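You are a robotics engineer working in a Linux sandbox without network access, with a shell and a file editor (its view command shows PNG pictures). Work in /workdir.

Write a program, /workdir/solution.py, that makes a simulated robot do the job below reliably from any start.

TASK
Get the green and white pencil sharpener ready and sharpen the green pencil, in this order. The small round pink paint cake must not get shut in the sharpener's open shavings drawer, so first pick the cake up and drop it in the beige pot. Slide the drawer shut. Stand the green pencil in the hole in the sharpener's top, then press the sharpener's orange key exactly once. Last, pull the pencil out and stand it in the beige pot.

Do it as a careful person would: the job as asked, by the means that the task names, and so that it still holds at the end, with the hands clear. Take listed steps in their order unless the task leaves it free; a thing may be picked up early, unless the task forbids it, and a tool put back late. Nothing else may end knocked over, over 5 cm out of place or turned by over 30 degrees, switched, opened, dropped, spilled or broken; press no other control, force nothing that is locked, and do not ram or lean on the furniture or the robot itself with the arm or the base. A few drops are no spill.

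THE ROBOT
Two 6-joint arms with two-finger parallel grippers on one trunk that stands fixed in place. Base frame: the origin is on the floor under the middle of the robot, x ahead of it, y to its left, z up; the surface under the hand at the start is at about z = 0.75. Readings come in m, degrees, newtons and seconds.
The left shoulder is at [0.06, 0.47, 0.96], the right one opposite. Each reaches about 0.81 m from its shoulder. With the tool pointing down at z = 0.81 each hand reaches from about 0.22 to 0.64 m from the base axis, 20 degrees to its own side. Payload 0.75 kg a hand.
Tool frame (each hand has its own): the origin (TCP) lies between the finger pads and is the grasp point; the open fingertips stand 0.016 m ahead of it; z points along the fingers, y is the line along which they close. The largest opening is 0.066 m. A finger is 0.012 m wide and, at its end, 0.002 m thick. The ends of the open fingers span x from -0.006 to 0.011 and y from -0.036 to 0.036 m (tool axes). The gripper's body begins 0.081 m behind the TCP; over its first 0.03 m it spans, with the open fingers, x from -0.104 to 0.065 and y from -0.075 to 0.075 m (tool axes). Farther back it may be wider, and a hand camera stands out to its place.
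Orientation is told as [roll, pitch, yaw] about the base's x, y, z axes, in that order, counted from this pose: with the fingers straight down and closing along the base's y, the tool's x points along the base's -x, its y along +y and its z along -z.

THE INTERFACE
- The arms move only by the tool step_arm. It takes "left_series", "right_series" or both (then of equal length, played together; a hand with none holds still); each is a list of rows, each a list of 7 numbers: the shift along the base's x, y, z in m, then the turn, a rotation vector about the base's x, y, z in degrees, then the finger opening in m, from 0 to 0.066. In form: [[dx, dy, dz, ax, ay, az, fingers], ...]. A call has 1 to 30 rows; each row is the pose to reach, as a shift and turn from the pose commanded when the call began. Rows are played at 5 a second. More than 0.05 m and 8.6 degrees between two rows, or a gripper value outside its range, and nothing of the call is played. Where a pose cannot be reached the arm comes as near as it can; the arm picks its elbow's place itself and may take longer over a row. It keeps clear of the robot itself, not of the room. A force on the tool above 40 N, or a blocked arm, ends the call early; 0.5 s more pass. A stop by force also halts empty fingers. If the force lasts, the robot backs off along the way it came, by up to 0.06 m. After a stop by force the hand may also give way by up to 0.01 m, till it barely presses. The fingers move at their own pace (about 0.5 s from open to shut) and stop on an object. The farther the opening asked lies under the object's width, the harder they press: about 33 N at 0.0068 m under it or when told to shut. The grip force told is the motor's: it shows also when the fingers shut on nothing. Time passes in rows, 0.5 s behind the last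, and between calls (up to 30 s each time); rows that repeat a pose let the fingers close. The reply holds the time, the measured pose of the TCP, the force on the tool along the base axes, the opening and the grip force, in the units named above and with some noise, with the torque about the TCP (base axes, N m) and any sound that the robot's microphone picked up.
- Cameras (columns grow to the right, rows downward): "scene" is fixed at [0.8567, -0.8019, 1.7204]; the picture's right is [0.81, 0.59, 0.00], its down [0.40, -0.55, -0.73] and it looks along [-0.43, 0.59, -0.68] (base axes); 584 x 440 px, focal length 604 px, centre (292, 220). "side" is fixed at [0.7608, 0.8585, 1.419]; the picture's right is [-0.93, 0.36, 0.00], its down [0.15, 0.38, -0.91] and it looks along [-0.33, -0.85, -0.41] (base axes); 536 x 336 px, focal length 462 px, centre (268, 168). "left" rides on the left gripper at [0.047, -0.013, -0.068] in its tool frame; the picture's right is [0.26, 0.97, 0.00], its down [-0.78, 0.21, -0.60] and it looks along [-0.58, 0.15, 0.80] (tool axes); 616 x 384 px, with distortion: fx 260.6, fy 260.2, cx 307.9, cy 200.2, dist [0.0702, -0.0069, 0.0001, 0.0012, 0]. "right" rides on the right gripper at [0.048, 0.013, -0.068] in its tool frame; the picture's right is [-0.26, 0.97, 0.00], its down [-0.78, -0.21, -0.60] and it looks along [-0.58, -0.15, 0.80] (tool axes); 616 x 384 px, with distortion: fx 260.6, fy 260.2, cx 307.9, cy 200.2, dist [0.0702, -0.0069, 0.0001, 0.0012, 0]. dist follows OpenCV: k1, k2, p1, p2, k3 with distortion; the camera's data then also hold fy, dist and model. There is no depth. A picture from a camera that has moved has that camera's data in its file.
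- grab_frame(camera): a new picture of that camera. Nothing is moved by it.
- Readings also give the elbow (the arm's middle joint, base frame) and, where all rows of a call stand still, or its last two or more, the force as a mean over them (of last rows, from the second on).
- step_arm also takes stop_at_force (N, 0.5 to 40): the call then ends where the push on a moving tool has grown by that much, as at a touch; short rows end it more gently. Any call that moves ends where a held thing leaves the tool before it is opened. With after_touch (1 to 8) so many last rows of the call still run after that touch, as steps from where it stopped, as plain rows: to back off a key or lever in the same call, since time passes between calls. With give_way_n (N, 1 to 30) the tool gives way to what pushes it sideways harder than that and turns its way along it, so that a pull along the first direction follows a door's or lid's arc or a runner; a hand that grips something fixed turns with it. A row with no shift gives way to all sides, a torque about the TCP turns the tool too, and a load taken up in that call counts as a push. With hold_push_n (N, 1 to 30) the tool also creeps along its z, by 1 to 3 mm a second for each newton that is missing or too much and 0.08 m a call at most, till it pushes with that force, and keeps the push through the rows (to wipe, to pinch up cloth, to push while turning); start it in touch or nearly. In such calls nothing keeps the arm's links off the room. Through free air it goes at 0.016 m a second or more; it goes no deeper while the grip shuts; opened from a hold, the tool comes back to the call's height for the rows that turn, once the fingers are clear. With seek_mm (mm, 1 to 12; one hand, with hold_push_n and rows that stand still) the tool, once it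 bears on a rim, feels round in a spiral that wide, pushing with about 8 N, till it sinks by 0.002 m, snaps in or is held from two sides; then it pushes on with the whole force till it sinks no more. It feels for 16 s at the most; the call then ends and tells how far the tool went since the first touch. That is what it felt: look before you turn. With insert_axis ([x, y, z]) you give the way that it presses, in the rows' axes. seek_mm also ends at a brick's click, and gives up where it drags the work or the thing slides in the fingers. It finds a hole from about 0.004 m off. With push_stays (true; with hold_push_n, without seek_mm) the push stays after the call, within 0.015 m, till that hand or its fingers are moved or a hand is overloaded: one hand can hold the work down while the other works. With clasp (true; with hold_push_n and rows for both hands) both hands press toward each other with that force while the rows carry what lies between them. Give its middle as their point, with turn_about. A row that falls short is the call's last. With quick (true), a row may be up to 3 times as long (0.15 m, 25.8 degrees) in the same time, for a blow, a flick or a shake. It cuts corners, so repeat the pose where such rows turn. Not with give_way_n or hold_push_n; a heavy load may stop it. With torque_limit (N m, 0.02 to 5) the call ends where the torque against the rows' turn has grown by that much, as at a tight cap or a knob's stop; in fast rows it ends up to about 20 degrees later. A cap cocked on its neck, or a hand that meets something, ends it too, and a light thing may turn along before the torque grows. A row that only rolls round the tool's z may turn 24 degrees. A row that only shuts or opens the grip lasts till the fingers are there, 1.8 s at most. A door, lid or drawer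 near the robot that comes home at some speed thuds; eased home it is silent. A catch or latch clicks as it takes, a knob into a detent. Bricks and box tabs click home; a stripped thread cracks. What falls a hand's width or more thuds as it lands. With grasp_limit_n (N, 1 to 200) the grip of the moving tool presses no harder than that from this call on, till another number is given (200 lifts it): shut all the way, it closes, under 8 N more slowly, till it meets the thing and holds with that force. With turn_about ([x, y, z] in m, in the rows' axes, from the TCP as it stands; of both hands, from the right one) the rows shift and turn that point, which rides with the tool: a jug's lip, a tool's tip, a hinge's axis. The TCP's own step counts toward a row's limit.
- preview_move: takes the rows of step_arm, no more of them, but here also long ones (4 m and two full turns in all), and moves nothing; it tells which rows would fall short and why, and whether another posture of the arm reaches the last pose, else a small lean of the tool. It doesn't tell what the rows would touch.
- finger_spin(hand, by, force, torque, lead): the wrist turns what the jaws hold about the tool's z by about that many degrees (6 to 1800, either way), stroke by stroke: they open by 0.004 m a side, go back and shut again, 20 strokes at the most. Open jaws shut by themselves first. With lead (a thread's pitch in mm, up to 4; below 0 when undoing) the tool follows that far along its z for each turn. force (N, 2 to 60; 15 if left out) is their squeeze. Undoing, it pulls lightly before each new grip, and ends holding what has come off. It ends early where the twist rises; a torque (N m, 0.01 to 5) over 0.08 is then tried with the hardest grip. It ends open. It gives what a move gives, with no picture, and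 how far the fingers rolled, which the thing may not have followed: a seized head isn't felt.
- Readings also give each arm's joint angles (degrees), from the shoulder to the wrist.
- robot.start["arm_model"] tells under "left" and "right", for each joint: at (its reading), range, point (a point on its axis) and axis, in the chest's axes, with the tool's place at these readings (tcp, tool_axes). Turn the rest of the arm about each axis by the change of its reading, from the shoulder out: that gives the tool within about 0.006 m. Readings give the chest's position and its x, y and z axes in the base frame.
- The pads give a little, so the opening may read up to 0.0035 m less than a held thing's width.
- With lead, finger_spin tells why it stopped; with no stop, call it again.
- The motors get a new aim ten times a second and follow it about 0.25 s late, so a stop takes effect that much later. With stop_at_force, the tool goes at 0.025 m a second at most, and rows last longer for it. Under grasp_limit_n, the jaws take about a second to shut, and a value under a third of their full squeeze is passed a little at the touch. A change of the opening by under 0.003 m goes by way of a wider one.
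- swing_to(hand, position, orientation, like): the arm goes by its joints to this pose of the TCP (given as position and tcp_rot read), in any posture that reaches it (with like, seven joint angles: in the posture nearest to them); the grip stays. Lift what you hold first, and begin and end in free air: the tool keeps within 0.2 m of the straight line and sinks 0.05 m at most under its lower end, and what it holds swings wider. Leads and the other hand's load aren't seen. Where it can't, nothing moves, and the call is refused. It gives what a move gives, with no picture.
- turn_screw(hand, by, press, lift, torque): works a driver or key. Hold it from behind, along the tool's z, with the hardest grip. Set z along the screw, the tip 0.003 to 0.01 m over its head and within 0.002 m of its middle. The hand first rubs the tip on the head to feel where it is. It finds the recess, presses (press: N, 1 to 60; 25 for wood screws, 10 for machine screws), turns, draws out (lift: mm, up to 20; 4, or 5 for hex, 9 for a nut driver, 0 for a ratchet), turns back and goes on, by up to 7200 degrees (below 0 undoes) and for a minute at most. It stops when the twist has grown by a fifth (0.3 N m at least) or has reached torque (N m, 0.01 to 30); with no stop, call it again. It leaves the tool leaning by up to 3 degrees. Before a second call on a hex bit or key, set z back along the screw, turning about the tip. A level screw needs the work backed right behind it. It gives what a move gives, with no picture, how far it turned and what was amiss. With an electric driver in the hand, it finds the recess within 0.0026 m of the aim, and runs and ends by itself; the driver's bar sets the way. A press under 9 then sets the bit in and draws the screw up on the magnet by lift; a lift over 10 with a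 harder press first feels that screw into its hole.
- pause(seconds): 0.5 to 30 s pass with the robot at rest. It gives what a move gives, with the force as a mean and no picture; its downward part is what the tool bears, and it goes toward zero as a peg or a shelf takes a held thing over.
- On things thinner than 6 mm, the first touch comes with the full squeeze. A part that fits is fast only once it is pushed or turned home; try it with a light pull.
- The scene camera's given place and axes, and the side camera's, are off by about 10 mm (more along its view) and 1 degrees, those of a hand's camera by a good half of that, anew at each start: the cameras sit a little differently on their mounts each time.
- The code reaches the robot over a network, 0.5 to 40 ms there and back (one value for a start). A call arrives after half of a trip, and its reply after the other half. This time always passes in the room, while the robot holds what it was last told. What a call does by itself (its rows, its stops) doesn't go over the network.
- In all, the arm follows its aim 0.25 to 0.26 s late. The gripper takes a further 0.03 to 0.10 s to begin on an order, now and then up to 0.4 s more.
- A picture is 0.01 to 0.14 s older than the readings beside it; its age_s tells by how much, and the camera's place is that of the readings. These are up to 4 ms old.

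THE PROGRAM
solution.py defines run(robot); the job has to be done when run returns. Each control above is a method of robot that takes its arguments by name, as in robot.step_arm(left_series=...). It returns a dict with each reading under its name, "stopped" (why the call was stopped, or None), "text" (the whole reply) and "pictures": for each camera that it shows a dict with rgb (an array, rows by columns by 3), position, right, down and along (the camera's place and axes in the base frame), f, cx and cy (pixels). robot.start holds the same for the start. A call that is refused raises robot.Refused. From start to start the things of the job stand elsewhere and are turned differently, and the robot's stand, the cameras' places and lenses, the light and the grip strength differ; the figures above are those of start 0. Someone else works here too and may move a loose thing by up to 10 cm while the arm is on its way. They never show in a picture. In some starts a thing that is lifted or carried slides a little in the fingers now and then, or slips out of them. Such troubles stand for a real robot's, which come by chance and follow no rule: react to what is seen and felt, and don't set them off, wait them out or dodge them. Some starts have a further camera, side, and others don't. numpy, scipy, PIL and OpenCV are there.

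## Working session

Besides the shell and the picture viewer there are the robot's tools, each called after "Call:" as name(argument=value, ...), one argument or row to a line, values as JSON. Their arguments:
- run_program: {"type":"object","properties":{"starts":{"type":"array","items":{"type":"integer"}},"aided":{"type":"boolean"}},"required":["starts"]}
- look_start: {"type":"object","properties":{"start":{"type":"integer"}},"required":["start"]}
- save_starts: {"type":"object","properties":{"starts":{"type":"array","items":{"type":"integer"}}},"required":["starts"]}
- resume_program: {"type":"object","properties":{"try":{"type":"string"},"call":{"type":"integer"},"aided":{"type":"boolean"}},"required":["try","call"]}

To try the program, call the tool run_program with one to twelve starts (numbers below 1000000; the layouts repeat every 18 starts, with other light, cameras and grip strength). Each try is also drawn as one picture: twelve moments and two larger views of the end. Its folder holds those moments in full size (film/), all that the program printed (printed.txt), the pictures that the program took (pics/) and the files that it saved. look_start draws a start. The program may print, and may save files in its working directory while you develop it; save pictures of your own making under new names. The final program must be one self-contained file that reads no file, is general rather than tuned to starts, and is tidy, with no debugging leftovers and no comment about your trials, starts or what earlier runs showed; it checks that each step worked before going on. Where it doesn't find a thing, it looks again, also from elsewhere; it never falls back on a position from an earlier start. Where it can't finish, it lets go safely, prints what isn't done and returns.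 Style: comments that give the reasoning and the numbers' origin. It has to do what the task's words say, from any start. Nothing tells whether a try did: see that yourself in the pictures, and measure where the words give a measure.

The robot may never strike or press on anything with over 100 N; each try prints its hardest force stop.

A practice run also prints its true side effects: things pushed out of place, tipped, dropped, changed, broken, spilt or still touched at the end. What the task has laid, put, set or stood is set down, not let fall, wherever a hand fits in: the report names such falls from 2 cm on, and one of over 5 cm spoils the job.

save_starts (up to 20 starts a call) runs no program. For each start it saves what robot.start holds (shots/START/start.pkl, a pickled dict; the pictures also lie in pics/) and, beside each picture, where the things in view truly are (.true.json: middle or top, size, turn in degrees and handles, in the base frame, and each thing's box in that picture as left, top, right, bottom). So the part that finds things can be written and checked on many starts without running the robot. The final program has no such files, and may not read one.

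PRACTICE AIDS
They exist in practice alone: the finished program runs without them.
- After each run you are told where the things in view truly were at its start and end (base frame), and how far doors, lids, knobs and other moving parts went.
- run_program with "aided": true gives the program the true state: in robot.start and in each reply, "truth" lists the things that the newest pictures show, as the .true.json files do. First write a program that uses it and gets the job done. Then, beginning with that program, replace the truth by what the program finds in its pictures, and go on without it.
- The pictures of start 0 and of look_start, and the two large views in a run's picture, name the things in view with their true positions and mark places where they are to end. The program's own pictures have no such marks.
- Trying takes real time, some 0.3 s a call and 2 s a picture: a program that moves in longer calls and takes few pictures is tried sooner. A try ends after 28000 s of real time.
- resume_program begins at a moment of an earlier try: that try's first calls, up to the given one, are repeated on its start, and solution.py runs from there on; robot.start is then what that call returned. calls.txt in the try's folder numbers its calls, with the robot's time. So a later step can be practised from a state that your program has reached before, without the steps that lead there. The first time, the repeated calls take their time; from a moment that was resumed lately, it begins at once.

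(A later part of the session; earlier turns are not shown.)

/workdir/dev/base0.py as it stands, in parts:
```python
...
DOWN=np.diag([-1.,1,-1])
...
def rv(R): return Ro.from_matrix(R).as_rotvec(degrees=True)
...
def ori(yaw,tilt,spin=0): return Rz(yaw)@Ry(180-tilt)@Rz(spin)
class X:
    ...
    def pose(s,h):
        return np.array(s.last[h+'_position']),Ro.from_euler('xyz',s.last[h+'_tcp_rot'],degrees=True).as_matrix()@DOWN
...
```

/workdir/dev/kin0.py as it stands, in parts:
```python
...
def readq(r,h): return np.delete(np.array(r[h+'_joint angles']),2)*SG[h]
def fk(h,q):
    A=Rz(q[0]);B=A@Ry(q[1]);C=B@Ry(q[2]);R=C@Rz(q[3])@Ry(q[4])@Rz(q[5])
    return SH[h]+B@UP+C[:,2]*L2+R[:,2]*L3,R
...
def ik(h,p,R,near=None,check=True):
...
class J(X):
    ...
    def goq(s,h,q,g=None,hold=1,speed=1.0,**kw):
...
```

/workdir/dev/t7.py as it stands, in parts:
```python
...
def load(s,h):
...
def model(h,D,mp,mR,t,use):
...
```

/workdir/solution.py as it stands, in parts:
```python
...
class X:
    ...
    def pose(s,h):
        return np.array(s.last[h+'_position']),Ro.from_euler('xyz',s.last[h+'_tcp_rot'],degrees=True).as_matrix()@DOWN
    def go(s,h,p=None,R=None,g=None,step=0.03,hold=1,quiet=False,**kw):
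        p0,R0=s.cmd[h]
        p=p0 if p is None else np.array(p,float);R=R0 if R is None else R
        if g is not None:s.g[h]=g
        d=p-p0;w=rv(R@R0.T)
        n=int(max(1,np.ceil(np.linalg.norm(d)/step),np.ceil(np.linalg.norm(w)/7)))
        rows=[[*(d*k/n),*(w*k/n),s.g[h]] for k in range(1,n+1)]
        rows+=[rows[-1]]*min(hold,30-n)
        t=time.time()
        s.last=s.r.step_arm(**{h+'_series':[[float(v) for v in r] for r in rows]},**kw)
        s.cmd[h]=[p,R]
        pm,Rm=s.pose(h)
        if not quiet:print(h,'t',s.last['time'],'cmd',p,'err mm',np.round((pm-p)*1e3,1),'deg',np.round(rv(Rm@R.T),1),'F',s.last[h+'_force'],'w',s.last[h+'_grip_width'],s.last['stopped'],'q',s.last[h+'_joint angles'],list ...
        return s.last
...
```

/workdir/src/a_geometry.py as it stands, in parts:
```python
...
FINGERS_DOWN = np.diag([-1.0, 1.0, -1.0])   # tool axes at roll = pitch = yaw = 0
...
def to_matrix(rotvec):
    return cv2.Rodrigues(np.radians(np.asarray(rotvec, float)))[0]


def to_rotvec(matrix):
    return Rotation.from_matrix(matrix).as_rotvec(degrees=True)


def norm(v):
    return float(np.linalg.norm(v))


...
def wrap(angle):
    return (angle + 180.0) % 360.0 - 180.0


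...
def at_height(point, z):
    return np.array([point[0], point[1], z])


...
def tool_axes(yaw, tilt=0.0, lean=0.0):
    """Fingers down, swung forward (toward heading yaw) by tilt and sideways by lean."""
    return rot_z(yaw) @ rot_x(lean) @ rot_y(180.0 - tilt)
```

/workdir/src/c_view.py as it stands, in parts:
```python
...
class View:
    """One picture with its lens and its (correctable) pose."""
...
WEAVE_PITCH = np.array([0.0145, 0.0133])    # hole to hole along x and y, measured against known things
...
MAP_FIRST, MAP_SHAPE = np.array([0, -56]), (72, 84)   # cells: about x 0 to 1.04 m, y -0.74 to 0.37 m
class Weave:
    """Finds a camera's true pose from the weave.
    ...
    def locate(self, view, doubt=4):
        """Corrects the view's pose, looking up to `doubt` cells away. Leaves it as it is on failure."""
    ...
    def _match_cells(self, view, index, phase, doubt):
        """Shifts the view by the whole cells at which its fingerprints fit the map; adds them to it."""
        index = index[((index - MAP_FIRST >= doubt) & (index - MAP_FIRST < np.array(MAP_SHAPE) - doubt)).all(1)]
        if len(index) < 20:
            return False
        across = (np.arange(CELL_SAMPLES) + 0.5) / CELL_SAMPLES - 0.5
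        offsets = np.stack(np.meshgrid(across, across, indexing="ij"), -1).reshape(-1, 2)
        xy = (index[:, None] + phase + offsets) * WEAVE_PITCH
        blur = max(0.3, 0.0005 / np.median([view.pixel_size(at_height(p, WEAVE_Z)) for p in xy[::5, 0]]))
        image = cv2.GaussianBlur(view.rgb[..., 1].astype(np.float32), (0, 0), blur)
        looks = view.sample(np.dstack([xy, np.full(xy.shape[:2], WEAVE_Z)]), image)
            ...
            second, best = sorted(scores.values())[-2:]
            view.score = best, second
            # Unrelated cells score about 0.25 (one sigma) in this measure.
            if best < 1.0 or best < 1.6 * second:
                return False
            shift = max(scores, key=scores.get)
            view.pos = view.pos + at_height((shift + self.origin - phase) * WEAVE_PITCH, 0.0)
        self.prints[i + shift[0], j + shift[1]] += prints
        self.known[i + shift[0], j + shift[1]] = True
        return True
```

```bash
cd /workdir; cat > dev/t8.py <<'E'
import sys;sys.path.insert(0,'dev')
from t7 import *
h='left';D,mp,mR=load(7,h)
r=least_squares(lambda t:np.r_[model(h,D,mp,mR,np.r_[t,np.zeros(18)],()).ravel(),t*0.03,t[9:12]*0.5],np.zeros(15),loss='cauchy')
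e=model(h,D,mp,mR,np.r_[r.x,np.zeros(18)],())
print(r.x.round(1))
for k,d in enumerate(D):
    if np.abs(e[k]).max()>1:print(k,e[k].round(1),d['q'],d['p'])
# scale and plane height from all sets
S=[]
for s in(5,7,3):
    for h in('right','left'):
        D,mp,mR=load(s,h);S.append((s,h,D,mp,mR))
def res(t):
    o=[]
    for k,(s,h,D,mp,mR) in enumerate(S):
        u=t[2+16*0+k*12:2+k*12+12];b=t[74+k//2*2:76+k//2*2]
        E=[dict(d,tp=(d['tp']-[0.4,-0.1,0.75])*(1+t[0]*0.01)+[0.4,-0.1,0.75+t[1]*1e-3]) for d in D]
        o+=[model(h,E,mp,mR,np.r_[u,b,0,np.zeros(18)],()).ravel(),u*0.03,u[9:12]*0.5]
    return np.concatenate(o)
r=least_squares(res,np.zeros(80),loss='soft_l1',max_nfev=8);print('scale %',r.x[0],'z0 mm',r.x[1],r.x[74:]);print(r.x[2:74].reshape(6,12).round(1));print(np.median(np.abs(r.fun)))
E
time python3 dev/t8.py
```

```text
   mount [ 0.0473 -0.0124 -0.0683] [0.1987 0.2637 0.1567] [0.0432 0.0376 0.0281]
[  0.6   0.   -0.2  -1.7  -3.4   3.6 -10.1   2.1   2.5  -0.3  -0.6   0.  -14.6   3.7   5.2]
5 [  1.8  -3.   22.  -13.8 -10.4   0.4] [-52.7  50.7  14.1  -1.1 121.7  73.6] [0.3718 0.0556 1.0337]
12 [-1.3  1.4  0.9 -0.8 -0.9  0.7] [-38.4  46.4  21.2 -10.3 103.   98.6] [0.4827 0.0904 1.0433]
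13 [-1.5  2.5 -4.9  4.   1.9 -0. ] [-59.6  33.7  57.1  -5.4  86.9  29.1] [0.3088 0.0085 0.9738]
   mount [ 0.0475  0.0127 -0.0675] [0.2822 0.2971 0.2159] [0.054  0.0527 0.0496]
   mount [ 0.0474 -0.0125 -0.0682] [0.2366 0.2678 0.1583] [0.0551 0.0615 0.0344]
   mount [ 0.0474  0.0127 -0.0674] [0.307  0.333  0.2028] [0.045  0.0571 0.0344]
   mount [ 0.0473 -0.0124 -0.0683] [0.1987 0.2637 0.1567] [0.0432 0.0376 0.0281]
   mount [ 0.0474  0.0126 -0.0675] [0.3192 0.3267 0.1431] [0.0661 0.0613 0.0313]
   mount [ 0.0475 -0.0124 -0.0683] [0.227  0.2275 0.1612] [0.0495 0.0652 0.041 ]
scale % -0.5995036416163136 z0 mm -1.1251746084515002 [-0.8419  1.8078 -1.3829  1.3804  2.4696 -0.6324]
[[ 0.1  0.9 -0.9 -1.7  1.7  1.  -2.5  1.6  0.1  0.2 -0.4 -0.9]
 [-1.6 -0.3  1.4  1.3 -3.7  0.4  1.   0.7  1.6  0.3  0.5 -0.4]
 [ 1.7  0.2 -1.  -3.4  0.7  2.6  2.5  2.7 -0.8  0.2  0.1  0.9]
 [-1.  -0.4  0.2 -1.5 -3.4  0.7 -2.1 -0.4  0.2 -0.3 -0.3  1.4]
 [-1.5  0.7 -2.4  2.2  2.8  2.4 -2.4  1.6 -1.  -0.   0.1  0.6]
 [ 1.5  0.4 -1.6 -2.6  2.1 -2.2 -1.  -0.5 -0.7  0.5 -0.2 -1.5]]
0.6168928605724544
real	0m41.023s
user	0m41.339s
sys	0m0.431s
```

```bash
cd /workdir; cat dev/base0.py dev/kin0.py - > solution.py <<'E'
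def run(robot):
    x=J(robot);rng=np.random.default_rng(int(robot.start['left_position'][0]*1e4));out=[]
    def sync(h,p,R):
        r=robot.swing_to(hand=h,position=[float(v) for v in p],orientation=[float(v) for v in Ro.from_matrix(R@DOWN).as_euler('xyz',degrees=True)])
        x.last=r;x.cmd[h]=[np.array(p),R];x.q[h]=ik(h,np.array(p),R)
        print('swing',r['time'],r['stopped'],(x.pose(h)[0]-p)*1e3,readq(r,h)-x.q[h])
    def play(h,Q):
        p0,R0=x.cmd[h];P=[fk(h,q) for q in Q]
        x.last=robot.step_arm(**{h+'_series':[[float(v) for v in(*(p-p0),*rv(R@R0.T),0.066)] for p,R in P]});x.cmd[h]=list(P[-1]);x.q[h]=Q[-1]
        if x.last['stopped']:print(x.last['stopped'])
    def rq(h):
        q=readq(x.last,h);return q
    for h,o in(('right','left'),('left','right')):
        sg=1 if h=='right' else -1
        sync(o,[0.3,0.42*sg,1.1],ori(0,0))
        for p,R in(([0.33,-0.2*sg,1.0],ori(0,0)),([0.45,-0.1*sg,0.97],ori(30*sg,15)),([0.58,-0.03*sg,1.02],ori(40*sg,90)),([0.56,-0.03*sg,1.02],ori(40*sg,45))):
            p=np.array(p);q0=ik(h,p,R);x.goq(h,q0,hold=3);print(h,q0,rq(h)-q0,x.last['time'])
            for k in range(14):
                q1=q0+rng.choice([-1,1],6)*rng.uniform(2.5,3.5,6)*[1,1,1,1,1,1]
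                a=rq(h)
                # approach q0 from q1
                play(h,[x.q[h]+(q1-x.q[h])*t for t in(0.25,0.5,0.75,1,1)]);b=rq(h)
                n=[2,6][k%2];hold=[0,2][k//2%2]
                play(h,[q1+(q0-q1)*(t+1)/n for t in range(n)]+[q0]*hold);c=rq(h);t0=x.last['time']
                x.last=robot.pause(seconds=0.5);d=rq(h)
                x.last=robot.pause(seconds=3);e=rq(h)
                out.append(dict(h=h,q0=q0,q1=q1,n=n,hold=hold,b=b,c=c,d=d,e=e))
    pickle.dump(out,open('fr.pkl','wb'))
E
```

```text
(no output)
```

Call:
run_program(
  starts=[20,27],
  aided=true,
)

```text
start 20: the program ran to its end; ended at 878 s after 458 calls; force stops 0; side effects: none; picture: runs/004_start20/film.png
truly, at the start (base frame, m): rose paint cake middle [0.514, 0.015, 0.756], turned 35.0 degrees; brush pot middle [0.306, -0.232, 0.8], turned -80.0 degrees; shavings drawer middle [0.54, -0.072, 0.772], slid to 0.054 (shut 0.0, open 0.055); coloured pencil middle [0.417, 0.001, 0.753], turned 161.0 degrees; sharpener hole top [0.614, -0.07, 0.823], turned -89.0 degrees; sharpener key middle [0.586, -0.071, 0.867], slid to -0.0 (shut 0.0, open 0.003); ink pad middle [0.449, -0.315, 0.756], turned -90.0 degrees; embosser lever middle [0.649, -0.19, 0.846], turned to -24.0 degrees (shut -24.0, open 1.0); ink pad lid middle [0.521, -0.315, 0.753], turned to 180.0 degrees (shut 0.0, open 180.0); eraser middle [0.3, 0.0, 0.756], turned -90.0 degrees; rubber stamp middle [0.45, -0.41, 0.789], turned -78.0 degrees; electric pencil sharpener middle [0.614, -0.07, 0.808], turned -89.0 degrees; card embosser middle [0.65, -0.19, 0.775], turned -90.0 degrees; dryer switch middle [0.59, -0.5, 0.805], slid to 0.0 (shut 0.0, open 0.01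); craft dryer middle [0.555, -0.5, 0.776], turned 180.0 degrees
truly, at the end (base frame, m): rose paint cake middle [0.514, 0.015, 0.756], turned 35.0 degrees; brush pot middle [0.306, -0.232, 0.8], turned -80.0 degrees; shavings drawer middle [0.54, -0.072, 0.772], slid to 0.054 (shut 0.0, open 0.055); coloured pencil middle [0.417, 0.001, 0.753], turned 161.0 degrees; sharpener hole top [0.614, -0.07, 0.823], turned -89.0 degrees; sharpener key middle [0.586, -0.071, 0.867], slid to -0.0 (shut 0.0, open 0.003); electric pencil sharpener middle [0.614, -0.07, 0.808], turned -89.0 degrees; embosser lever middle [0.649, -0.19, 0.846], turned to -24.0 degrees (shut -24.0, open 1.0); electric pencil sharpener cord middle [0.761, -0.072, 0.764]; card embosser middle [0.65, -0.19, 0.775], turned -90.0 degrees; eraser middle [0.3, 0.0, 0.756], turned -90.0 degrees; electric pencil sharpener plug middle [0.86, -0.07, 0.814], turned -90.0 degrees; rubber stamp middle [0.45, -0.41, 0.789], turned -78.0 degrees; ink pad middle [0.449, -0.315, 0.756], turned -90.0 degrees; ink pad lid middle [0.521, -0.315, 0.753], turned to 180.0 degrees (shut 0.0, open 180.0); dryer switch middle [0.59, -0.5, 0.805], slid to 0.0 (shut 0.0, open 0.01)
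truly, parts that move: shavings drawer slides from 0 (shut) to 55 (open) mm: 54 at the start, 54 to 54 on the way, 54 at the end; sharpener key slides from 0 (shut) to 3 (open) mm: -0 at the start, -0 to -0 on the way, -0 at the end; embosser lever turns from -24 (shut) to 1 (open) degrees: -24 at the start, -24 to -24 on the way, -24 at the end; ink pad lid turns from 0 (shut) to 180 (open) degrees: 180 at the start, 180 to 180 on the way, 180 at the end; dryer switch slides from 0 (shut) to 10 (open) mm: 0 at the start, 0 to 0 on the way, 0 at the end
swing 1.7 None [ 3.2 -1.6 -5.2] [-0.2317  1.6637 -0.3765  0.1     0.4128 -0.3317]
right [45.      5.1393 95.1177 -0.     79.743  45.    ] [-0.1     1.6607 -0.7177  0.      0.657  -0.2   ] 3.3
right [44.9125 27.0042 70.054  -4.1058 68.4756 15.9345] [-0.0125 -0.2042  0.246   0.3058  0.9244 -0.1345] 112.3
right [ 40.3346  35.1552  85.0061   0.6659 -30.163   -0.5758] [-0.1346 -0.2552 -0.2061 -1.6659  1.063   1.1758] 222.5
right [41.711  35.9582 55.2224 -1.7466 43.8455  2.4699] [-0.311  -0.1582  0.3776  1.1466  0.2545 -1.0699] 331.7
swing 440.3 None [ 4.5  1.6 -5. ] [ 0.2317  1.4637 -0.1765 -0.1    -0.2872 -0.1683]
left [-45.       5.1393  95.1177   0.      79.743  -45.    ] [-0.3     0.4607  0.1823  0.1     0.657  -0.3   ] 442.8
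left [-44.9125  27.0042  70.054    4.1058  68.4756 -15.9345] [ 0.0125  0.3958  0.746  -0.1058  0.6244 -0.0655] 551.9
left [-40.3346  35.1552  85.0061  -0.6659 -30.163    0.5758] [-0.0654  0.4448 -0.3061  0.4659  0.563  -0.4758] 661.9
left [-41.711   35.9582  55.2224   1.7466  43.8455  -2.4699] [ 0.211   0.4418  1.4776 -0.4466 -0.8455  0.6699] 771.0

start 27: the program ran to its end; ended at 862 s after 458 calls; force stops 0; side effects: none; picture: runs/004_start27/film.png
truly, at the start (base frame, m): rose paint cake middle [0.434, 0.096, 0.756], turned 110.0 degrees; brush pot middle [0.336, -0.183, 0.8], turned -81.0 degrees; shavings drawer middle [0.54, 0.028, 0.772], slid to 0.054 (shut 0.0, open 0.055); coloured pencil middle [0.316, 0.018, 0.753], turned 6.0 degrees; sharpener hole top [0.614, 0.03, 0.823], turned -89.0 degrees; sharpener key middle [0.586, 0.029, 0.867], slid to -0.0 (shut 0.0, open 0.003); ink pad middle [0.449, -0.215, 0.756], turned -90.0 degrees; eraser middle [0.3, 0.1, 0.756], turned -90.0 degrees; rubber stamp middle [0.45, -0.31, 0.789], turned -78.0 degrees; ink pad lid middle [0.521, -0.215, 0.753], turned to 180.0 degrees (shut 0.0, open 180.0); embosser lever middle [0.649, -0.09, 0.846], turned to -24.0 degrees (shut -24.0, open 1.0); electric pencil sharpener middle [0.614, 0.03, 0.808], turned -89.0 degrees; card embosser middle [0.65, -0.09, 0.775], turned -90.0 degrees; craft dryer middle [0.555, -0.4, 0.776], turned 180.0 degrees
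truly, at the end (base frame, m): rose paint cake middle [0.434, 0.096, 0.756], turned 110.0 degrees; brush pot middle [0.336, -0.183, 0.8], turned -81.0 degrees; shavings drawer middle [0.54, 0.028, 0.772], slid to 0.054 (shut 0.0, open 0.055); coloured pencil middle [0.316, 0.018, 0.753], turned 6.0 degrees; sharpener hole top [0.614, 0.03, 0.823], turned -89.0 degrees; sharpener key middle [0.586, 0.029, 0.867], slid to -0.0 (shut 0.0, open 0.003); electric pencil sharpener middle [0.614, 0.03, 0.808], turned -89.0 degrees; embosser lever middle [0.649, -0.09, 0.846], turned to -24.0 degrees (shut -24.0, open 1.0); card embosser middle [0.65, -0.09, 0.775], turned -90.0 degrees; electric pencil sharpener cord middle [0.761, 0.028, 0.764]; electric pencil sharpener plug middle [0.86, 0.03, 0.814], turned -90.0 degrees; ink pad lid middle [0.521, -0.215, 0.753], turned to 180.0 degrees (shut 0.0, open 180.0); eraser middle [0.3, 0.1, 0.756], turned -90.0 degrees; ink pad middle [0.449, -0.215, 0.756], turned -90.0 degrees; rubber stamp middle [0.45, -0.31, 0.789], turned -78.0 degrees; dryer switch middle [0.59, -0.4, 0.805], slid to 0.0 (shut 0.0, open 0.01)
truly, parts that move: shavings drawer slides from 0 (shut) to 55 (open) mm: 54 at the start, 54 to 54 on the way, 54 at the end; sharpener key slides from 0 (shut) to 3 (open) mm: -0 at the start, -0 to -0 on the way, -0 at the end; ink pad lid turns from 0 (shut) to 180 (open) degrees: 180 at the start, 180 to 180 on the way, 180 at the end; embosser lever turns from -24 (shut) to 1 (open) degrees: -24 at the start, -24 to -24 on the way, -24 at the end; dryer switch slides from 0 (shut) to 10 (open) mm: 0 at the start, 0 to 0 on the way, 0 at the end
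swing 1.7 None [ 4.  -1.6 -5.5] [-0.1317  1.6637 -0.2765 -0.1     0.1128  0.0683]
right [45.      5.1393 95.1177 -0.     79.743  45.    ] [ 0.1     1.3607 -0.7177  0.1     1.157   0.    ] 3.2
right [44.9125 27.0042 70.054  -4.1058 68.4756 15.9345] [ 0.1875 -0.2042  0.246   0.3058  1.3244  0.1655] 110.0
right [ 40.3346  35.1552  85.0061   0.6659 -30.163   -0.5758] [-0.2346 -0.1552 -0.4061 -1.7659  1.463   1.4758] 218.3
right [41.711  35.9582 55.2224 -1.7466 43.8455  2.4699] [-0.311   0.2418  0.0776  0.9466  0.7545 -0.9699] 325.4
swing 432.1 None [ 4.7  1.5 -4.6] [ 0.2317  1.3637 -0.2765 -0.1    -0.3872 -0.3683]
left [-45.       5.1393  95.1177   0.      79.743  -45.    ] [ 0.3     0.0607  0.6823 -0.      0.457   0.5   ] 434.6
left [-44.9125  27.0042  70.054    4.1058  68.4756 -15.9345] [ 0.1125  0.4958  0.446  -0.0058  0.5244 -0.0655] 541.7
left [-40.3346  35.1552  85.0061  -0.6659 -30.163    0.5758] [-0.1654  0.6448 -0.6061  0.0659  0.763  -0.1758] 649.8
left [-41.711   35.9582  55.2224   1.7466  43.8455  -2.4699] [ 0.211   0.5418  0.8776 -0.3466 -0.3455  0.5699] 756.8
```

```bash
cd /workdir; cat > dev/t9.py <<'E'
import pickle,numpy as np
np.set_printoptions(precision=2,suppress=True,linewidth=200,formatter={'float':lambda v:f'{v:5.2f}'})
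for s in(20,27):
    D=pickle.load(open(f'runs/004_start{s}/fr.pkl','rb'))
    for g in range(8):
        d=D[g*14:g*14+14];S=np.array([np.sign(a['q0']-a['q1']) for a in d])
        o=f'{s} {d[0]["h"][0]}{g%4}'
        for key in'ce':
            E=np.array([a[key]-a['q0'] for a in d])
            up=np.array([E[S[:,j]>0,j].mean() for j in range(6)]);dn=np.array([E[S[:,j]<0,j].mean() for j in range(6)])
            r=E-np.where(S>0,up,dn)
            o+=f' |{key} mid{(up+dn)/2} band{(dn-up)/2}'+(f' sd{r.std(0)}' if key=='c' else '')
        print(o)
    for n in(2,6):
        for hold in(0,2):
            d=[a for a in D if a['n']==n and a['hold']==hold]
            f=lambda k1,k2:np.mean([(a[k2]-a[k1])*np.sign(a['q0']-a['q1']) for a in d],0)
            print(n,hold,'short',f('c','q0'),'next.5',f('c','d'),'next3',f('d','e'))
E
python3 dev/t9.py
```

```text
20 r0 |c mid[-0.02  0.54 -0.41  0.01  0.79 -0.13] band[ 0.10  1.12  0.34  0.15  0.24  0.19] sd[ 0.13  0.17  0.20  0.12  0.15  0.14] |e mid[-0.02  0.50 -0.46 -0.01  0.84 -0.12] band[ 0.04  0.97  0.19  0.11  0.18  0.16]
20 r1 |c mid[-0.12  0.99 -0.20  0.38  0.64 -0.45] band[ 0.11  1.29  0.40  0.21  0.08  0.16] sd[ 0.10  0.15  0.34  0.15  0.20  0.13] |e mid[-0.13  0.95 -0.19  0.37  0.62 -0.42] band[ 0.09  1.17  0.25  0.17 -0.00  0.13]
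20 r2 |c mid[-0.18  1.18 -0.10 -1.22  0.73  0.83] band[ 0.12  1.26  0.46  0.37  0.20  0.09] sd[ 0.10  0.13  0.21  0.24  0.14  0.31] |e mid[-0.16  1.12 -0.12 -1.13  0.70  0.80] band[ 0.07  1.12  0.28  0.21  0.12  0.10]
20 r3 |c mid[-0.12  1.50 -0.41  0.67  0.75 -0.76] band[ 0.15  1.28  0.31  0.13  0.13  0.15] sd[ 0.08  0.19  0.31  0.18  0.29  0.20] |e mid[-0.12  1.43 -0.45  0.66  0.76 -0.75] band[ 0.13  1.13  0.11  0.06  0.04  0.14]
20 l0 |c mid[-0.00  1.12  0.33 -0.01  0.03  0.06] band[ 0.20  1.03  0.45  0.11  0.31  0.15] sd[ 0.09  0.16  0.20  0.14  0.19  0.12] |e mid[ 0.01  1.09  0.32 -0.01  0.01  0.06] band[ 0.11  0.89  0.24  0.09  0.19  0.13]
20 l1 |c mid[ 0.01  1.54  0.37  0.02  0.05 -0.03] band[ 0.14  1.29  0.52  0.09  0.30  0.10] sd[ 0.10  0.18  0.26  0.14  0.24  0.17] |e mid[ 0.00  1.55  0.28 -0.01  0.08 -0.01] band[ 0.09  1.13  0.29  0.06  0.21  0.06]
20 l2 |c mid[-0.03  1.74  0.10 -0.03  0.44  0.10] band[ 0.12  1.31  0.64  0.15  0.31  0.06] sd[ 0.09  0.12  0.16  0.32  0.18  0.25] |e mid[-0.03  1.74  0.07  0.00  0.42  0.08] band[ 0.08  1.18  0.40  0.12  0.19  0.04]
20 l3 |c mid[ 0.05  1.77  0.25 -0.03  0.18  0.17] band[ 0.10  1.28  0.64  0.17  0.33  0.10] sd[ 0.06  0.19  0.33  0.22  0.24  0.23] |e mid[ 0.06  1.75  0.20 -0.06  0.20  0.21] band[ 0.06  1.12  0.44  0.11  0.23  0.02]
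2 0 short [ 0.14  1.19  0.54  0.15  0.42  0.21] next.5 [ 0.04  0.08  0.10  0.06  0.11  0.04] next3 [ 0.02  0.09  0.11  0.01  0.06  0.00]
2 2 short [ 0.17  1.34  0.31 -0.07  0.15 -0.05] next.5 [ 0.01  0.03  0.05  0.00  0.02  0.00] next3 [ 0.02  0.09  0.11  0.01  0.04  0.00]
6 0 short [ 0.14  1.26  0.42  0.15  0.30  0.11] next.5 [ 0.02  0.07  0.09  0.08  0.05  0.04] next3 [ 0.02  0.09  0.12  0.02  0.04  0.00]
6 2 short [ 0.16  0.94  0.57  0.06  0.26  0.06] next.5 [ 0.01  0.01  0.05  0.01  0.01  0.00] next3 [ 0.03  0.10  0.12  0.01  0.05  0.00]
27 r0 |c mid[-0.04  0.52 -0.44 -0.00  0.90 -0.16] band[ 0.16  0.91  0.47  0.18  0.26  0.13] sd[ 0.11  0.18  0.27  0.10  0.22  0.13] |e mid[-0.03  0.50 -0.47 -0.02  0.91 -0.18] band[ 0.13  0.81  0.25  0.16  0.15  0.08]
27 r1 |c mid[-0.11  0.99 -0.31  0.31  0.80 -0.46] band[ 0.12  1.18  0.24  0.21  0.24  0.23] sd[ 0.09  0.10  0.20  0.14  0.25  0.15] |e mid[-0.11  0.95 -0.33  0.30  0.78 -0.46] band[ 0.07  1.06  0.04  0.16  0.14  0.19]
27 r2 |c mid[-0.18  0.97 -0.04 -1.12  0.96  0.80] band[ 0.12  1.19  0.43  0.20  0.31  0.12] sd[ 0.07  0.13  0.21  0.16  0.18  0.24] |e mid[-0.15  0.93 -0.08 -1.00  0.98  0.74] band[ 0.07  1.06  0.24  0.12  0.20  0.13]
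27 r3 |c mid[-0.11  1.50 -0.65  0.63  1.05 -0.66] band[ 0.08  1.26  0.42  0.07  0.27  0.13] sd[ 0.08  0.14  0.30  0.28  0.24  0.29] |e mid[-0.11  1.43 -0.62  0.65  1.05 -0.70] band[ 0.06  1.13  0.23  0.05  0.19  0.09]
27 l0 |c mid[-0.01  1.23  0.22 -0.04  0.09  0.02] band[ 0.13  1.10  0.45  0.18  0.19  0.20] sd[ 0.13  0.12  0.22  0.14  0.19  0.14] |e mid[-0.02  1.18  0.20 -0.02  0.06  0.05] band[ 0.06  0.95  0.27  0.10  0.07  0.11]
27 l1 |c mid[-0.00  1.67  0.22 -0.09  0.13  0.07] band[ 0.11  1.24  0.42  0.21  0.29  0.19] sd[ 0.10  0.20  0.27  0.12  0.25  0.12] |e mid[ 0.02  1.63  0.23 -0.11  0.09  0.07] band[ 0.05  1.10  0.22  0.16  0.21  0.19]
27 l2 |c mid[ 0.01  1.79  0.18  0.11  0.29 -0.08] band[ 0.10  1.28  0.60  0.11  0.24  0.23] sd[ 0.06  0.17  0.30  0.25  0.25  0.20] |e mid[ 0.02  1.76  0.13  0.10  0.29 -0.06] band[ 0.04  1.15  0.40  0.06  0.14  0.15]
27 l3 |c mid[ 0.03  1.77  0.41 -0.08  0.09  0.15] band[ 0.10  1.33  0.29  0.27  0.13  0.13] sd[ 0.13  0.22  0.43  0.23  0.26  0.31] |e mid[ 0.03  1.74  0.41 -0.11  0.09  0.15] band[ 0.10  1.19  0.09  0.22  0.07  0.11]
2 0 short [ 0.15  1.39  0.61  0.26  0.20  0.11] next.5 [ 0.05  0.09  0.14  0.07  0.09  0.07] next3 [ 0.03  0.08  0.12  0.02  0.05  0.00]
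2 2 short [ 0.08  1.36  0.39  0.06  0.31  0.18] next.5 [ 0.00  0.03  0.05  0.00  0.02  0.00] next3 [ 0.02  0.10  0.13  0.02  0.06  0.02]
6 0 short [ 0.12  1.09  0.52  0.06  0.37  0.26] next.5 [ 0.02  0.04  0.07  0.04  0.05  0.02] next3 [ 0.03  0.08  0.11  0.01  0.02  0.01]
6 2 short [ 0.08  1.11  0.36  0.08  0.14  0.04] next.5 [ 0.01  0.02  0.05  0.00  0.02 -0.00] next3 [ 0.01  0.09  0.12  0.01  0.04  0.01]
```

```bash
cd /workdir; cat > src/b_kinematics.py <<'E'

# ----------------------------------------------------------------------------
# Kinematics: waist, shoulder, elbow, forearm roll, wrist pitch, wrist roll.
# All functions take one posture or an array of them.
# ----------------------------------------------------------------------------
def _spin(angles, first, second):
    """Rotation matrices that turn axis `first` toward axis `second`."""
    a = np.radians(angles)
    m = np.zeros(np.shape(a) + (3, 3))
    m[..., 3 - first - second, 3 - first - second] = 1.0
    m[..., first, first] = m[..., second, second] = np.cos(a)
    m[..., second, first], m[..., first, second] = np.sin(a), -np.sin(a)
    return m


class Kinematics:
    """One arm, with its measures taken from the robot's own arm model."""

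    def __init__(self, start, side):
        model = start["arm_model"][side]
        point = np.array(model["point"])
        # The left arm counts its three roll joints the other way round; joint 2 is a dummy.
        self.signs = np.array([-1, 1, 1, -1, 1, -1]) if side == "left" else np.ones(6)
        self.limits = np.delete(np.array(model["range"]), 2, axis=0)
        self.shoulder = np.array(start["chest position"]) + point[1]
        self.upper, self.fore = norm(point[3] - point[1]), norm(point[5] - point[3])
        self.hand = norm(model["tcp"] - point[5])
        self.crank = np.degrees(np.arctan2(0.06, 0.3))    # the upper arm is 0.3 m long with a 0.06 m dog-leg

    def from_reading(self, angles):
        return np.delete(np.array(angles, float), 2) * self.signs

    def links(self, q):
        """Elbow, wrist, TCP and tool axes."""
        q = np.asarray(q, float)
        waist = _spin(q[..., 0], 0, 1)
        elbow = self.shoulder + self.upper * (waist @ _spin(q[..., 1] + self.crank, 2, 0))[..., 2]
        fore = waist @ _spin(q[..., 1] + q[..., 2], 2, 0)
        wrist = elbow + self.fore * fore[..., 2]
        axes = fore @ _spin(q[..., 3], 0, 1) @ _spin(q[..., 4], 2, 0) @ _spin(q[..., 5], 0, 1)
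        return elbow, wrist, wrist + self.hand * axes[..., 2], axes

    def forward(self, q):
        return self.links(q)[2:]

    def inverse(self, pos, axes, roll=0.0):
        """Elbow-up posture with the forearm roll nearest to `roll`; out of reach, the arm is straight."""
        w = pos - self.hand * axes[..., 2] - self.shoulder
        d = np.minimum(np.linalg.norm(w, axis=-1), self.upper + self.fore - 1e-6)
        chord = np.degrees(np.arctan2(np.hypot(w[..., 0], w[..., 1]), w[..., 2]))
        at_shoulder = np.degrees(np.arccos((self.upper ** 2 + d * d - self.fore ** 2) / (2 * self.upper * d)))
        at_wrist = np.degrees(np.arccos((self.fore ** 2 + d * d - self.upper ** 2) / (2 * self.fore * d)))
        waist = np.degrees(np.arctan2(w[..., 1], w[..., 0]))
        shoulder = chord - at_shoulder - self.crank
        m = np.swapaxes(_spin(waist, 0, 1) @ _spin(chord + at_wrist, 2, 0), -1, -2) @ axes
        fore_roll = np.degrees(np.arctan2(m[..., 1, 2], m[..., 0, 2]))
        pitch = np.degrees(np.arccos(np.clip(m[..., 2, 2], -1.0, 1.0)))
        hand_roll = np.degrees(np.arctan2(m[..., 2, 1], -m[..., 2, 0]))
        flip = np.abs(wrap(fore_roll - roll)) > 90.0
        return np.stack([waist, shoulder, chord + at_wrist - shoulder, wrap(fore_roll + 180.0 * flip),
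                         np.where(flip, -pitch, pitch), wrap(hand_roll + 180.0 * flip)], -1)

    def room(self, q):
        """Degrees left to the nearest joint limit. The elbow counts as spent 10 degrees short of straight."""
        low = self.limits[:, 0].copy()
        low[2] = self.crank + 10.0
        return np.minimum(q - low, self.limits[:, 1] - q).min(-1)

E
cat > src/d_arm.py <<'E'

# ----------------------------------------------------------------------------
# Moving an arm to true poses
# ----------------------------------------------------------------------------
OPEN = 0.066
ROW_SHIFT, ROW_TURN = 0.047, 8.2      # a little under what one row may hold
# A joint rests this many degrees short of its aim, on the side it came from (measured at the readings).
FRICTION = np.array([0.12, 1.15, 0.45, 0.15, 0.27, 0.15])


class Interrupted(Exception):
    """The robot ended a move early: the load slipped out, or the arm was blocked."""


class Arm:
    """Moves one arm by its true joint angles.

    A reading is the true angle less a fixed offset of up to some degrees. The offsets, and how the
    camera sits on the hand, are fitted to the pictures that the weave has located.
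    """

    def __init__(self, robot, side):
        self.robot, self.side = robot, side
        self.kin = Kinematics(robot.start, side)
        self.offsets = np.zeros(6)
        self.mount = np.zeros(6)        # camera's shift (mm) and turn, in its own axes
        self.shots = []                 # (joint readings, camera's given place in the tool frame, view)
        self.push = np.array([-FRICTION, FRICTION])     # extra aim that a joint needs going down / up
        self.aim = None                 # the commanded pose, known exactly after anchor()
        self.opening = OPEN
        self.read(robot.start)

    def read(self, reply):
        side = self.side
        self.reply = reply
        self.width = reply[side + "_grip_width"]
        self.reading = self.kin.from_reading(reply[side + "_joint angles"])
        # The pose is told more finely than the joints; use it wherever it fixes them well.
        if abs(self.reading[4]) > 12.0 and self.reading[2] > 22.0:
            axes = Rotation.from_euler("xyz", reply[side + "_tcp_rot"], degrees=True).as_matrix() @ FINGERS_DOWN
            self.reading = self.kin.inverse(np.array(reply[side + "_position"]), axes, self.reading[3])

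    @property
    def q(self):
        return self.reading + self.offsets

    @property
    def pose(self):
        return self.kin.forward(self.q)

    def solve(self, pos, axes):
        return self.kin.inverse(np.asarray(pos, float), axes, self.q[3])

    def room(self, q):
        return self.kin.room(q - self.offsets)

    # -- calibration ---------------------------------------------------------
    def _camera(self, readings, in_tool, offsets, mount):
        pos, axes = self.kin.forward(readings + offsets)
        camera_axes = axes @ in_tool[1]
        camera_pos = pos + (axes @ in_tool[0][..., None])[..., 0] + camera_axes @ mount[:3] / 1000.0
        return camera_pos, camera_axes @ to_matrix(mount[3:])

    def predict(self, view):
        """Corrects a new hand picture's pose by the calibration. Returns its record for learn()."""
        pos, axes = self.kin.forward(self.reading)
        self.camera_in_tool = axes.T @ (view.pos - pos), axes.T @ view.axes
        view.pos, view.axes = self._camera(self.reading, self.camera_in_tool, self.offsets, self.mount)
        return self.reading.copy(), self.camera_in_tool, view

    def calibrate(self, frame_doubt=0.0):
        """Fits offsets and mount. Returns how far the weave's frame lies off the base's (at most doubt)."""
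        readings = np.array([shot[0] for shot in self.shots])
        in_tool = [np.array([shot[1][k] for shot in self.shots]) for k in (0, 1)]
        seen_pos = np.array([shot[2].pos for shot in self.shots])
        seen_axes = np.array([shot[2].axes for shot in self.shots])
        # A picture is good to about 0.5 mm and 0.1 degrees; the newest are nearest to the work at hand.
        weight = np.ones((len(readings), 1))
        weight[-2:] = 1.5
        spread = np.r_[[2.5] * 6, [4.0] * 3, [0.4] * 3]      # offsets; mount shift and turn

        def errors(x):
            pos, axes = self._camera(readings, in_tool, x[:6], x[6:12])
            shift = seen_pos - pos - at_height(x[12:] * frame_doubt, 0.0)
            turn = to_rotvec(seen_axes @ np.swapaxes(axes, 1, 2))
            return np.r_[(weight * np.hstack([shift / 0.0005, turn / 0.1])).ravel(), x[:12] / spread, x[12:]]

        fit = least_squares(errors, np.r_[self.offsets, self.mount, 0.0, 0.0], loss="soft_l1", f_scale=2.0)
        self.offsets, self.mount = fit.x[:6], fit.x[6:12]
        return at_height(fit.x[12:] * frame_doubt, 0.0)

    # -- motion --------------------------------------------------------------
    def _rest_aim(self, readings):
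        """The aim that leaves the joints at these readings with no pull against their friction."""
        wrist = self.kin.links(readings)[1]
        reach = np.linalg.norm((wrist - self.kin.shoulder)[..., :2], axis=-1)
        # The arm's weight sags the shoulder by 1.1 degrees at 0.38 m of reach and 1.75 at 0.55 m.
        return readings - np.array([0, -0.2, 0.25, 0, 0.15, 0]) - reach[..., None] * np.array([0, 3.55, 0, 0, 0, 0])

    def anchor(self):
        """Rows count from the commanded pose, which no reading tells; swing_to sets it outright."""
        aim = self._rest_aim(self.reading)
        pos, axes = self.kin.forward(aim)
        angles = Rotation.from_matrix(axes @ FINGERS_DOWN).as_euler("xyz", degrees=True)
        like = np.insert(aim * self.kin.signs, 2, 0.0)
        self.read(self.robot.swing_to(hand=self.side, position=pos.tolist(), orientation=angles.tolist(),
                                      like=like.tolist()))
        self.aim = pos, axes

    def _play(self, aims):
        """Sends these joint aims as rows, with rows put in between wherever a step is too long."""
        poses, last = [], self.kin.inverse(*self.aim, aims[0][3])
        for aim in aims:
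            for count in range(1, 40):
                pos, axes = self.kin.forward(np.linspace(last, aim, count + 1))
                pos[0], axes[0] = poses[-1] if poses else self.aim
                turns = np.linalg.norm(to_rotvec(axes[1:] @ np.swapaxes(axes[:-1], 1, 2)), axis=1)
                if np.linalg.norm(np.diff(pos, axis=0), axis=1).max() < ROW_SHIFT and turns.max() < ROW_TURN:
                    break
            poses += zip(pos[1:], axes[1:])
            last = aim
        while poses:
            # A call's turn is one rotation vector, so it has to stay well under a half turn.
            turns = to_rotvec(np.array([axes for _, axes in poses[:30]]) @ self.aim[1].T)
            count = int(np.argmax(np.r_[np.linalg.norm(turns, axis=1) > 150.0, True]))
            rows = [[*(pos - self.aim[0]).tolist(), *turn.tolist(), self.opening]
                    for (pos, _), turn in zip(poses[:count], turns)]
            self.read(self.robot.step_arm(**{self.side + "_series": rows}))
            if self.reply["stopped"]:
                self.aim = self.kin.forward(self._rest_aim(self.reading))
                raise Interrupted(self.reply["stopped"])
            self.aim, poses = poses[count - 1], poses[count:]

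    def follow(self, path, learn=True, relax=True):
        """Goes through these true postures, one a row, each joint aimed beyond its friction."""
        path = np.asarray(path) - self.offsets
        steps = np.diff(np.vstack([self.reading, path]), axis=0)
        way = np.clip(steps / 0.03, -1.0, 1.0)
        extra = np.where(way > 0, self.push[1], self.push[0]) * np.abs(way)
        aims = self._rest_aim(path) + extra
        # Two rows let the joints arrive; taking the extra off again keeps them from creeping on.
        self._play([*aims, aims[-1], aims[-1]] + [self._rest_aim(path[-1])] * relax)
        if learn:
            short = np.clip(path[-1] - self.reading, -0.4, 0.4) * (np.abs(way[-1]) == 1.0)
            self.push[(way[-1] > 0).astype(int), np.arange(6)] += 0.6 * short
            self.push = np.clip(self.push, [-FRICTION - 0.6, FRICTION - 0.7], [-FRICTION + 0.7, FRICTION + 0.6])

    def joint_path(self, start, goal, step=0.035):
        """A straight path in the joints, eased at both ends, in rows of at most `step` at the TCP."""
        pos, axes = self.kin.forward(np.linspace(start, goal, 12))
        turn = np.linalg.norm(to_rotvec(axes[1:] @ np.swapaxes(axes[:-1], 1, 2)), axis=1).sum()
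        rows = max(np.linalg.norm(np.diff(pos, axis=0), axis=1).sum() / step, turn / (200.0 * step),
                   np.abs(goal - start).max() / 9.0)
        share = np.linspace(0.0, 1.0, int(np.ceil(1.25 * rows)) + 2)[1:, None]
        return start + (goal - start) * (0.5 * share + 0.25 * (1.0 - np.cos(np.pi * share)))

    def line_path(self, pos, axes, step):
        """A path that takes the TCP straight to this pose."""
        here, now = self.pose
        turn = to_rotvec(axes @ now.T)
        share = np.linspace(0.0, 1.0, int(max(norm(pos - here) / step, norm(turn) / 4.0)) + 2)[1:, None]
        return self.solve(here + (pos - here) * share, Rotation.from_rotvec(turn * share, degrees=True).as_matrix() @ now)

    def move_line(self, pos, axes=None, step=0.015, **how):
        self.follow(self.line_path(np.asarray(pos, float), self.pose[1] if axes is None else axes, step), **how)

    def settle(self, pos, axes, tolerance=0.0012, point=np.zeros(3), tries=6):
        """Nudges the arm till this point of the tool is where the pose has it. Returns what is left."""
        for attempt in range(tries + 1):
            here, now = self.pose
            left = norm(pos + axes @ point - here - now @ point)
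            if attempt == tries or (left < tolerance and norm(to_rotvec(axes @ now.T)) < 1.0):
                return left
            self.move_line(pos, axes, step=0.008)

    def grip(self, opening, **how):
        self.opening = float(opening)
        self.read(self.robot.step_arm(**{self.side + "_series": [[0, 0, 0, 0, 0, 0, self.opening]] * 2}, **how))

E
python3 - <<'E'
import re
s=open('/workdir/src/c_view.py').read()
s=s.replace('''        index = index[((index - MAP_FIRST >= doubt)''','''        if self.origin is not None:
            whole = np.round(self.origin - phase).astype(int)
            index, phase = index - whole, phase + whole
        index = index[((index - MAP_FIRST >= doubt)''')
s=s.replace("        self.known[i + shift[0], j + shift[1]] = True\n","        self.known[i + shift[0], j + shift[1]] = True\n        view.cells = index + shift\n")
open('/workdir/src/c_view.py','w').write(s)
E
cat > dev/exp1.py <<'E'
import pickle
np.set_printoptions(precision=4,suppress=True,linewidth=200)
SURVEY={'right':[((0.30,-0.20,1.08),0,0,0),((0.27,-0.17,1.0),100,5,0),((0.42,-0.20,0.99),160,-8,-8),((0.50,-0.10,1.0),25,25,-15),((0.42,-0.05,0.98),-45,15,-20),((0.36,-0.30,1.0),-70,0,15)],
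        'left':[((0.30,0.05,1.04),-20,0,0),((0.27,0.03,0.99),-110,15,0),((0.44,0.06,0.99),-165,0,-20),((0.52,0.12,1.02),-50,25,0),((0.40,0.0,0.98),25,0,-25)]}
def run(robot):
    arms={s:Arm(robot,s) for s in('left','right')};W=Weave();views=[]
    def look(cam,doubt=5):
        v=View(robot.grab_frame(camera=cam)['pictures'][cam]);v.cam=cam
        if cam in arms:rec=arms[cam].predict(v)
        p0,R0=v.pos.copy(),v.axes.copy()
        ok=W.locate(v,doubt)
        if ok and cam in arms:arms[cam].shots.append(rec)
        v.q={s:a.q.copy() for s,a in arms.items()};v.rd={s:a.reading.copy() for s,a in arms.items()};v.w={s:a.width for s,a in arms.items()}
        print(cam,ok,getattr(v,'holes',0),'d',np.round((v.pos-p0)*1e3,1),np.round(to_rotvec(v.axes@R0.T),2));views.append(v);return v
    def go(a,p,R):
        q=a.solve(p,R);a.follow(a.joint_path(a.q,q));print(a.side,a.reply['time'],'room %.0f'%a.room(q),np.round(q),'err',np.round((a.pose[0]-p)*1e3,1),np.round(a.q-q,2))
    for a in arms.values():a.anchor()
    look('scene')
    for s,o in(('right','left'),('left','right')):
        a=arms[s];sg=1 if s=='right' else -1
        go(arms[o],np.array([0.3,0.42*sg,1.1]),tool_axes(0))
        for p,y,t,l in SURVEY[s]:
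            go(a,np.array(p),tool_axes(y,t,l));look(s)
    sh=[a.calibrate(0.03) for a in arms.values()];print(sh);sh=np.mean(sh,0)
    W.origin=W.origin-sh[:2]/WEAVE_PITCH
    for v in views:v.pos=v.pos-sh
    for a in arms.values():a.calibrate();print(a.offsets.round(2),a.mount.round(2))
    L,R=arms['left'],arms['right']
    go(L,np.array([0.40,0.20,1.0]),tool_axes(-90,50))
    for yaw,tilt,g in((0,0,0.066),(90,0,0.066),(90,0,0.0),(-90,0,0.042),(45,0,0.008)):
        go(R,np.array([0.42,-0.06,0.93]),tool_axes(yaw,tilt));R.grip(g);look('left',2);look('scene')
    R.grip(0.066)
    go(L,np.array([0.3,0.42,1.1]),tool_axes(0))
    for p,ax in(((0.42,-0.1,0.90),tool_axes(20)),((0.43,-0.1,0.93),tool_axes(20)),((0.435,-0.1,0.925),tool_axes(20)),((0.435,-0.105,0.92),tool_axes(20)),((0.53,-0.08,0.95),tool_axes(30,25)),((0.535,-0.08,0.955),tool_axes(30,25)),((0.53,-0.075,0.945),tool_axes(30,25))):
        p=np.array(p);go(R,p,ax)
        for k in range(4):
            if R.settle(p,ax,0.0008,tries=1)<0.0008:break
            print('    ',np.round((R.pose[0]-p)*1e3,1))
        print('   done',k,np.round((R.pose[0]-p)*1e3,1),R.push.round(2).ravel());look('right',2)
    pickle.dump(dict(views=[v.__dict__ for v in views],off={s:a.offsets for s,a in arms.items()},start={k:v for k,v in robot.start.items() if k!='pictures'}),open('views.pkl','wb'))
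E
cat src/a_geometry.py src/b_kinematics.py src/c_view.py src/d_arm.py dev/exp1.py > solution.py
python3 - <<'E'
import pickle
exec(open('/workdir/solution.py').read())
st=pickle.load(open('/workdir/shots/0/start.pkl','rb'))
for s in SURVEY:
    k=Kinematics(st,s);print(k.upper,k.fore,k.hand)
    for p,y,t,l in SURVEY[s]:
        q=k.inverse(np.array(p),tool_axes(y,t,l));print(s,q.round(),k.room(q).round(),k.forward(q)[0])
E
```

```text
0.30590590056420947 0.29995981397513904 0.19981146113273887
right [48.  0. 86.  0. 94. 48.] 32.0 [ 0.3  -0.2   1.08]
right [ 53.   0. 102.   4.  75. -48.] 51.0 [ 0.27 -0.17  1.  ]
right [  38.   11.   90.   -3.   68. -121.] 54.0 [ 0.42 -0.2   0.99]
right [ 48.  32.  59. -24.  71.  24.] 38.0 [ 0.5 -0.1  1. ]
right [ 54.  61.  12. -15. 129.  89.] -10.0 [ 0.3916 -0.0886  0.9646]
right [ 31. -11. 115.  -3.  61. 102.] 63.0 [ 0.36 -0.3   1.  ]
0.30585682925185764 0.300024232354655 0.19972007911073938
left [-60.  26.  57.   0.  97. -40.] 29.0 [0.3  0.05 1.04]
left [-60.  19.  78. -12.  73.  53.] 51.0 [0.27 0.03 0.99]
left [-50.  59.  12.  10. 127. 120.] -10.0 [0.4088 0.0974 0.9729]
left [-35.  29.  60.  -7.  67.  16.] 39.0 [0.52 0.12 1.02]
left [-52.  29.  67.  -6.  60. -75.] 41.0 [0.4  0.   0.98]
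```

```bash
cd /workdir; python3 - <<'E'
s=open('dev/exp1.py').read()
a=s.index('SURVEY=');b=s.index('def run')
s=s[:a]+'''SURVEY={'right':[(48,0,86,0,94,48),(53,0,100,5,78,-45),(40,11,88,-3,72,-125),(46,30,58,-22,74,22),(50,22,74,15,68,100),(30,-11,112,-3,66,100)],
        'left':[(-62,24,60,0,92,-35),(-62,19,78,-12,73,50),(-52,24,70,-10,72,115),(-38,29,60,-7,67,16),(-54,29,67,12,62,-75)]}
'''+s[b:]
s=s.replace("""        for p,y,t,l in SURVEY[s]:
            go(a,np.array(p),tool_axes(y,t,l));look(s)""","""        for q in SURVEY[s]:
            go(a,*a.kin.forward(np.array(q,float)));look(s)""")
open('dev/exp1.py','w').write(s)
E
cat src/a_geometry.py src/b_kinematics.py src/c_view.py src/d_arm.py dev/exp1.py > solution.py
python3 - <<'E'
import pickle
exec(open('/workdir/solution.py').read())
st=pickle.load(open('/workdir/shots/0/start.pkl','rb'))
for s in SURVEY:
    k=Kinematics(st,s)
    for q in SURVEY[s]:
        p,R=k.forward(np.array(q,float));c=R@[-0.3,0,0.95];print(s,p,R[:,2].round(2),'look',(p+c*(0.75-p[2])/c[2]).round(2))
k=Kinematics(st,'left');print(k.inverse(np.array([0.40,0.20,1.0]),tool_axes(-90,50)))
E
```

```text
right [ 0.3004 -0.2028  1.0811] [-0. -0. -1.] look [ 0.4  -0.2   0.75]
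right [ 0.2646 -0.17    1.0089] [-0.05  0.08 -1.  ] look [ 0.24 -0.07  0.75]
right [ 0.4063 -0.1922  0.999 ] [ 0.15  0.06 -0.99] look [ 0.37 -0.16  0.75]
right [ 0.5028 -0.1148  1.0242] [ 0.47 -0.03 -0.88] look [ 0.77 -0.07  0.75]
right [ 0.3588 -0.0391  0.9985] [-0.    0.37 -0.93] look [ 0.4  -0.01  0.75]
right [ 0.3602 -0.3075  1.0142] [ 0.22  0.07 -0.97] look [ 0.45 -0.37  0.75]
left [0.2896 0.0384 1.0417] [ 0.03 -0.06 -1.  ] look [ 0.38 -0.02  0.75]
left [0.2537 0.0213 0.9949] [-0.09 -0.25 -0.96] look [ 0.2  -0.13  0.75]
left [0.357  0.0365 0.9978] [ 0.02 -0.29 -0.96] look [ 0.28 -0.06  0.75]
left [0.5025 0.096  1.0174] [ 0.25 -0.34 -0.91] look [ 0.65 -0.1   0.75]
left [0.4256 0.0294 0.9805] [ 0.37 -0.2  -0.91] look [0.61 0.   0.75]
[-19.0202   5.1847 109.4148 -56.4356  60.3585  98.4963]
```

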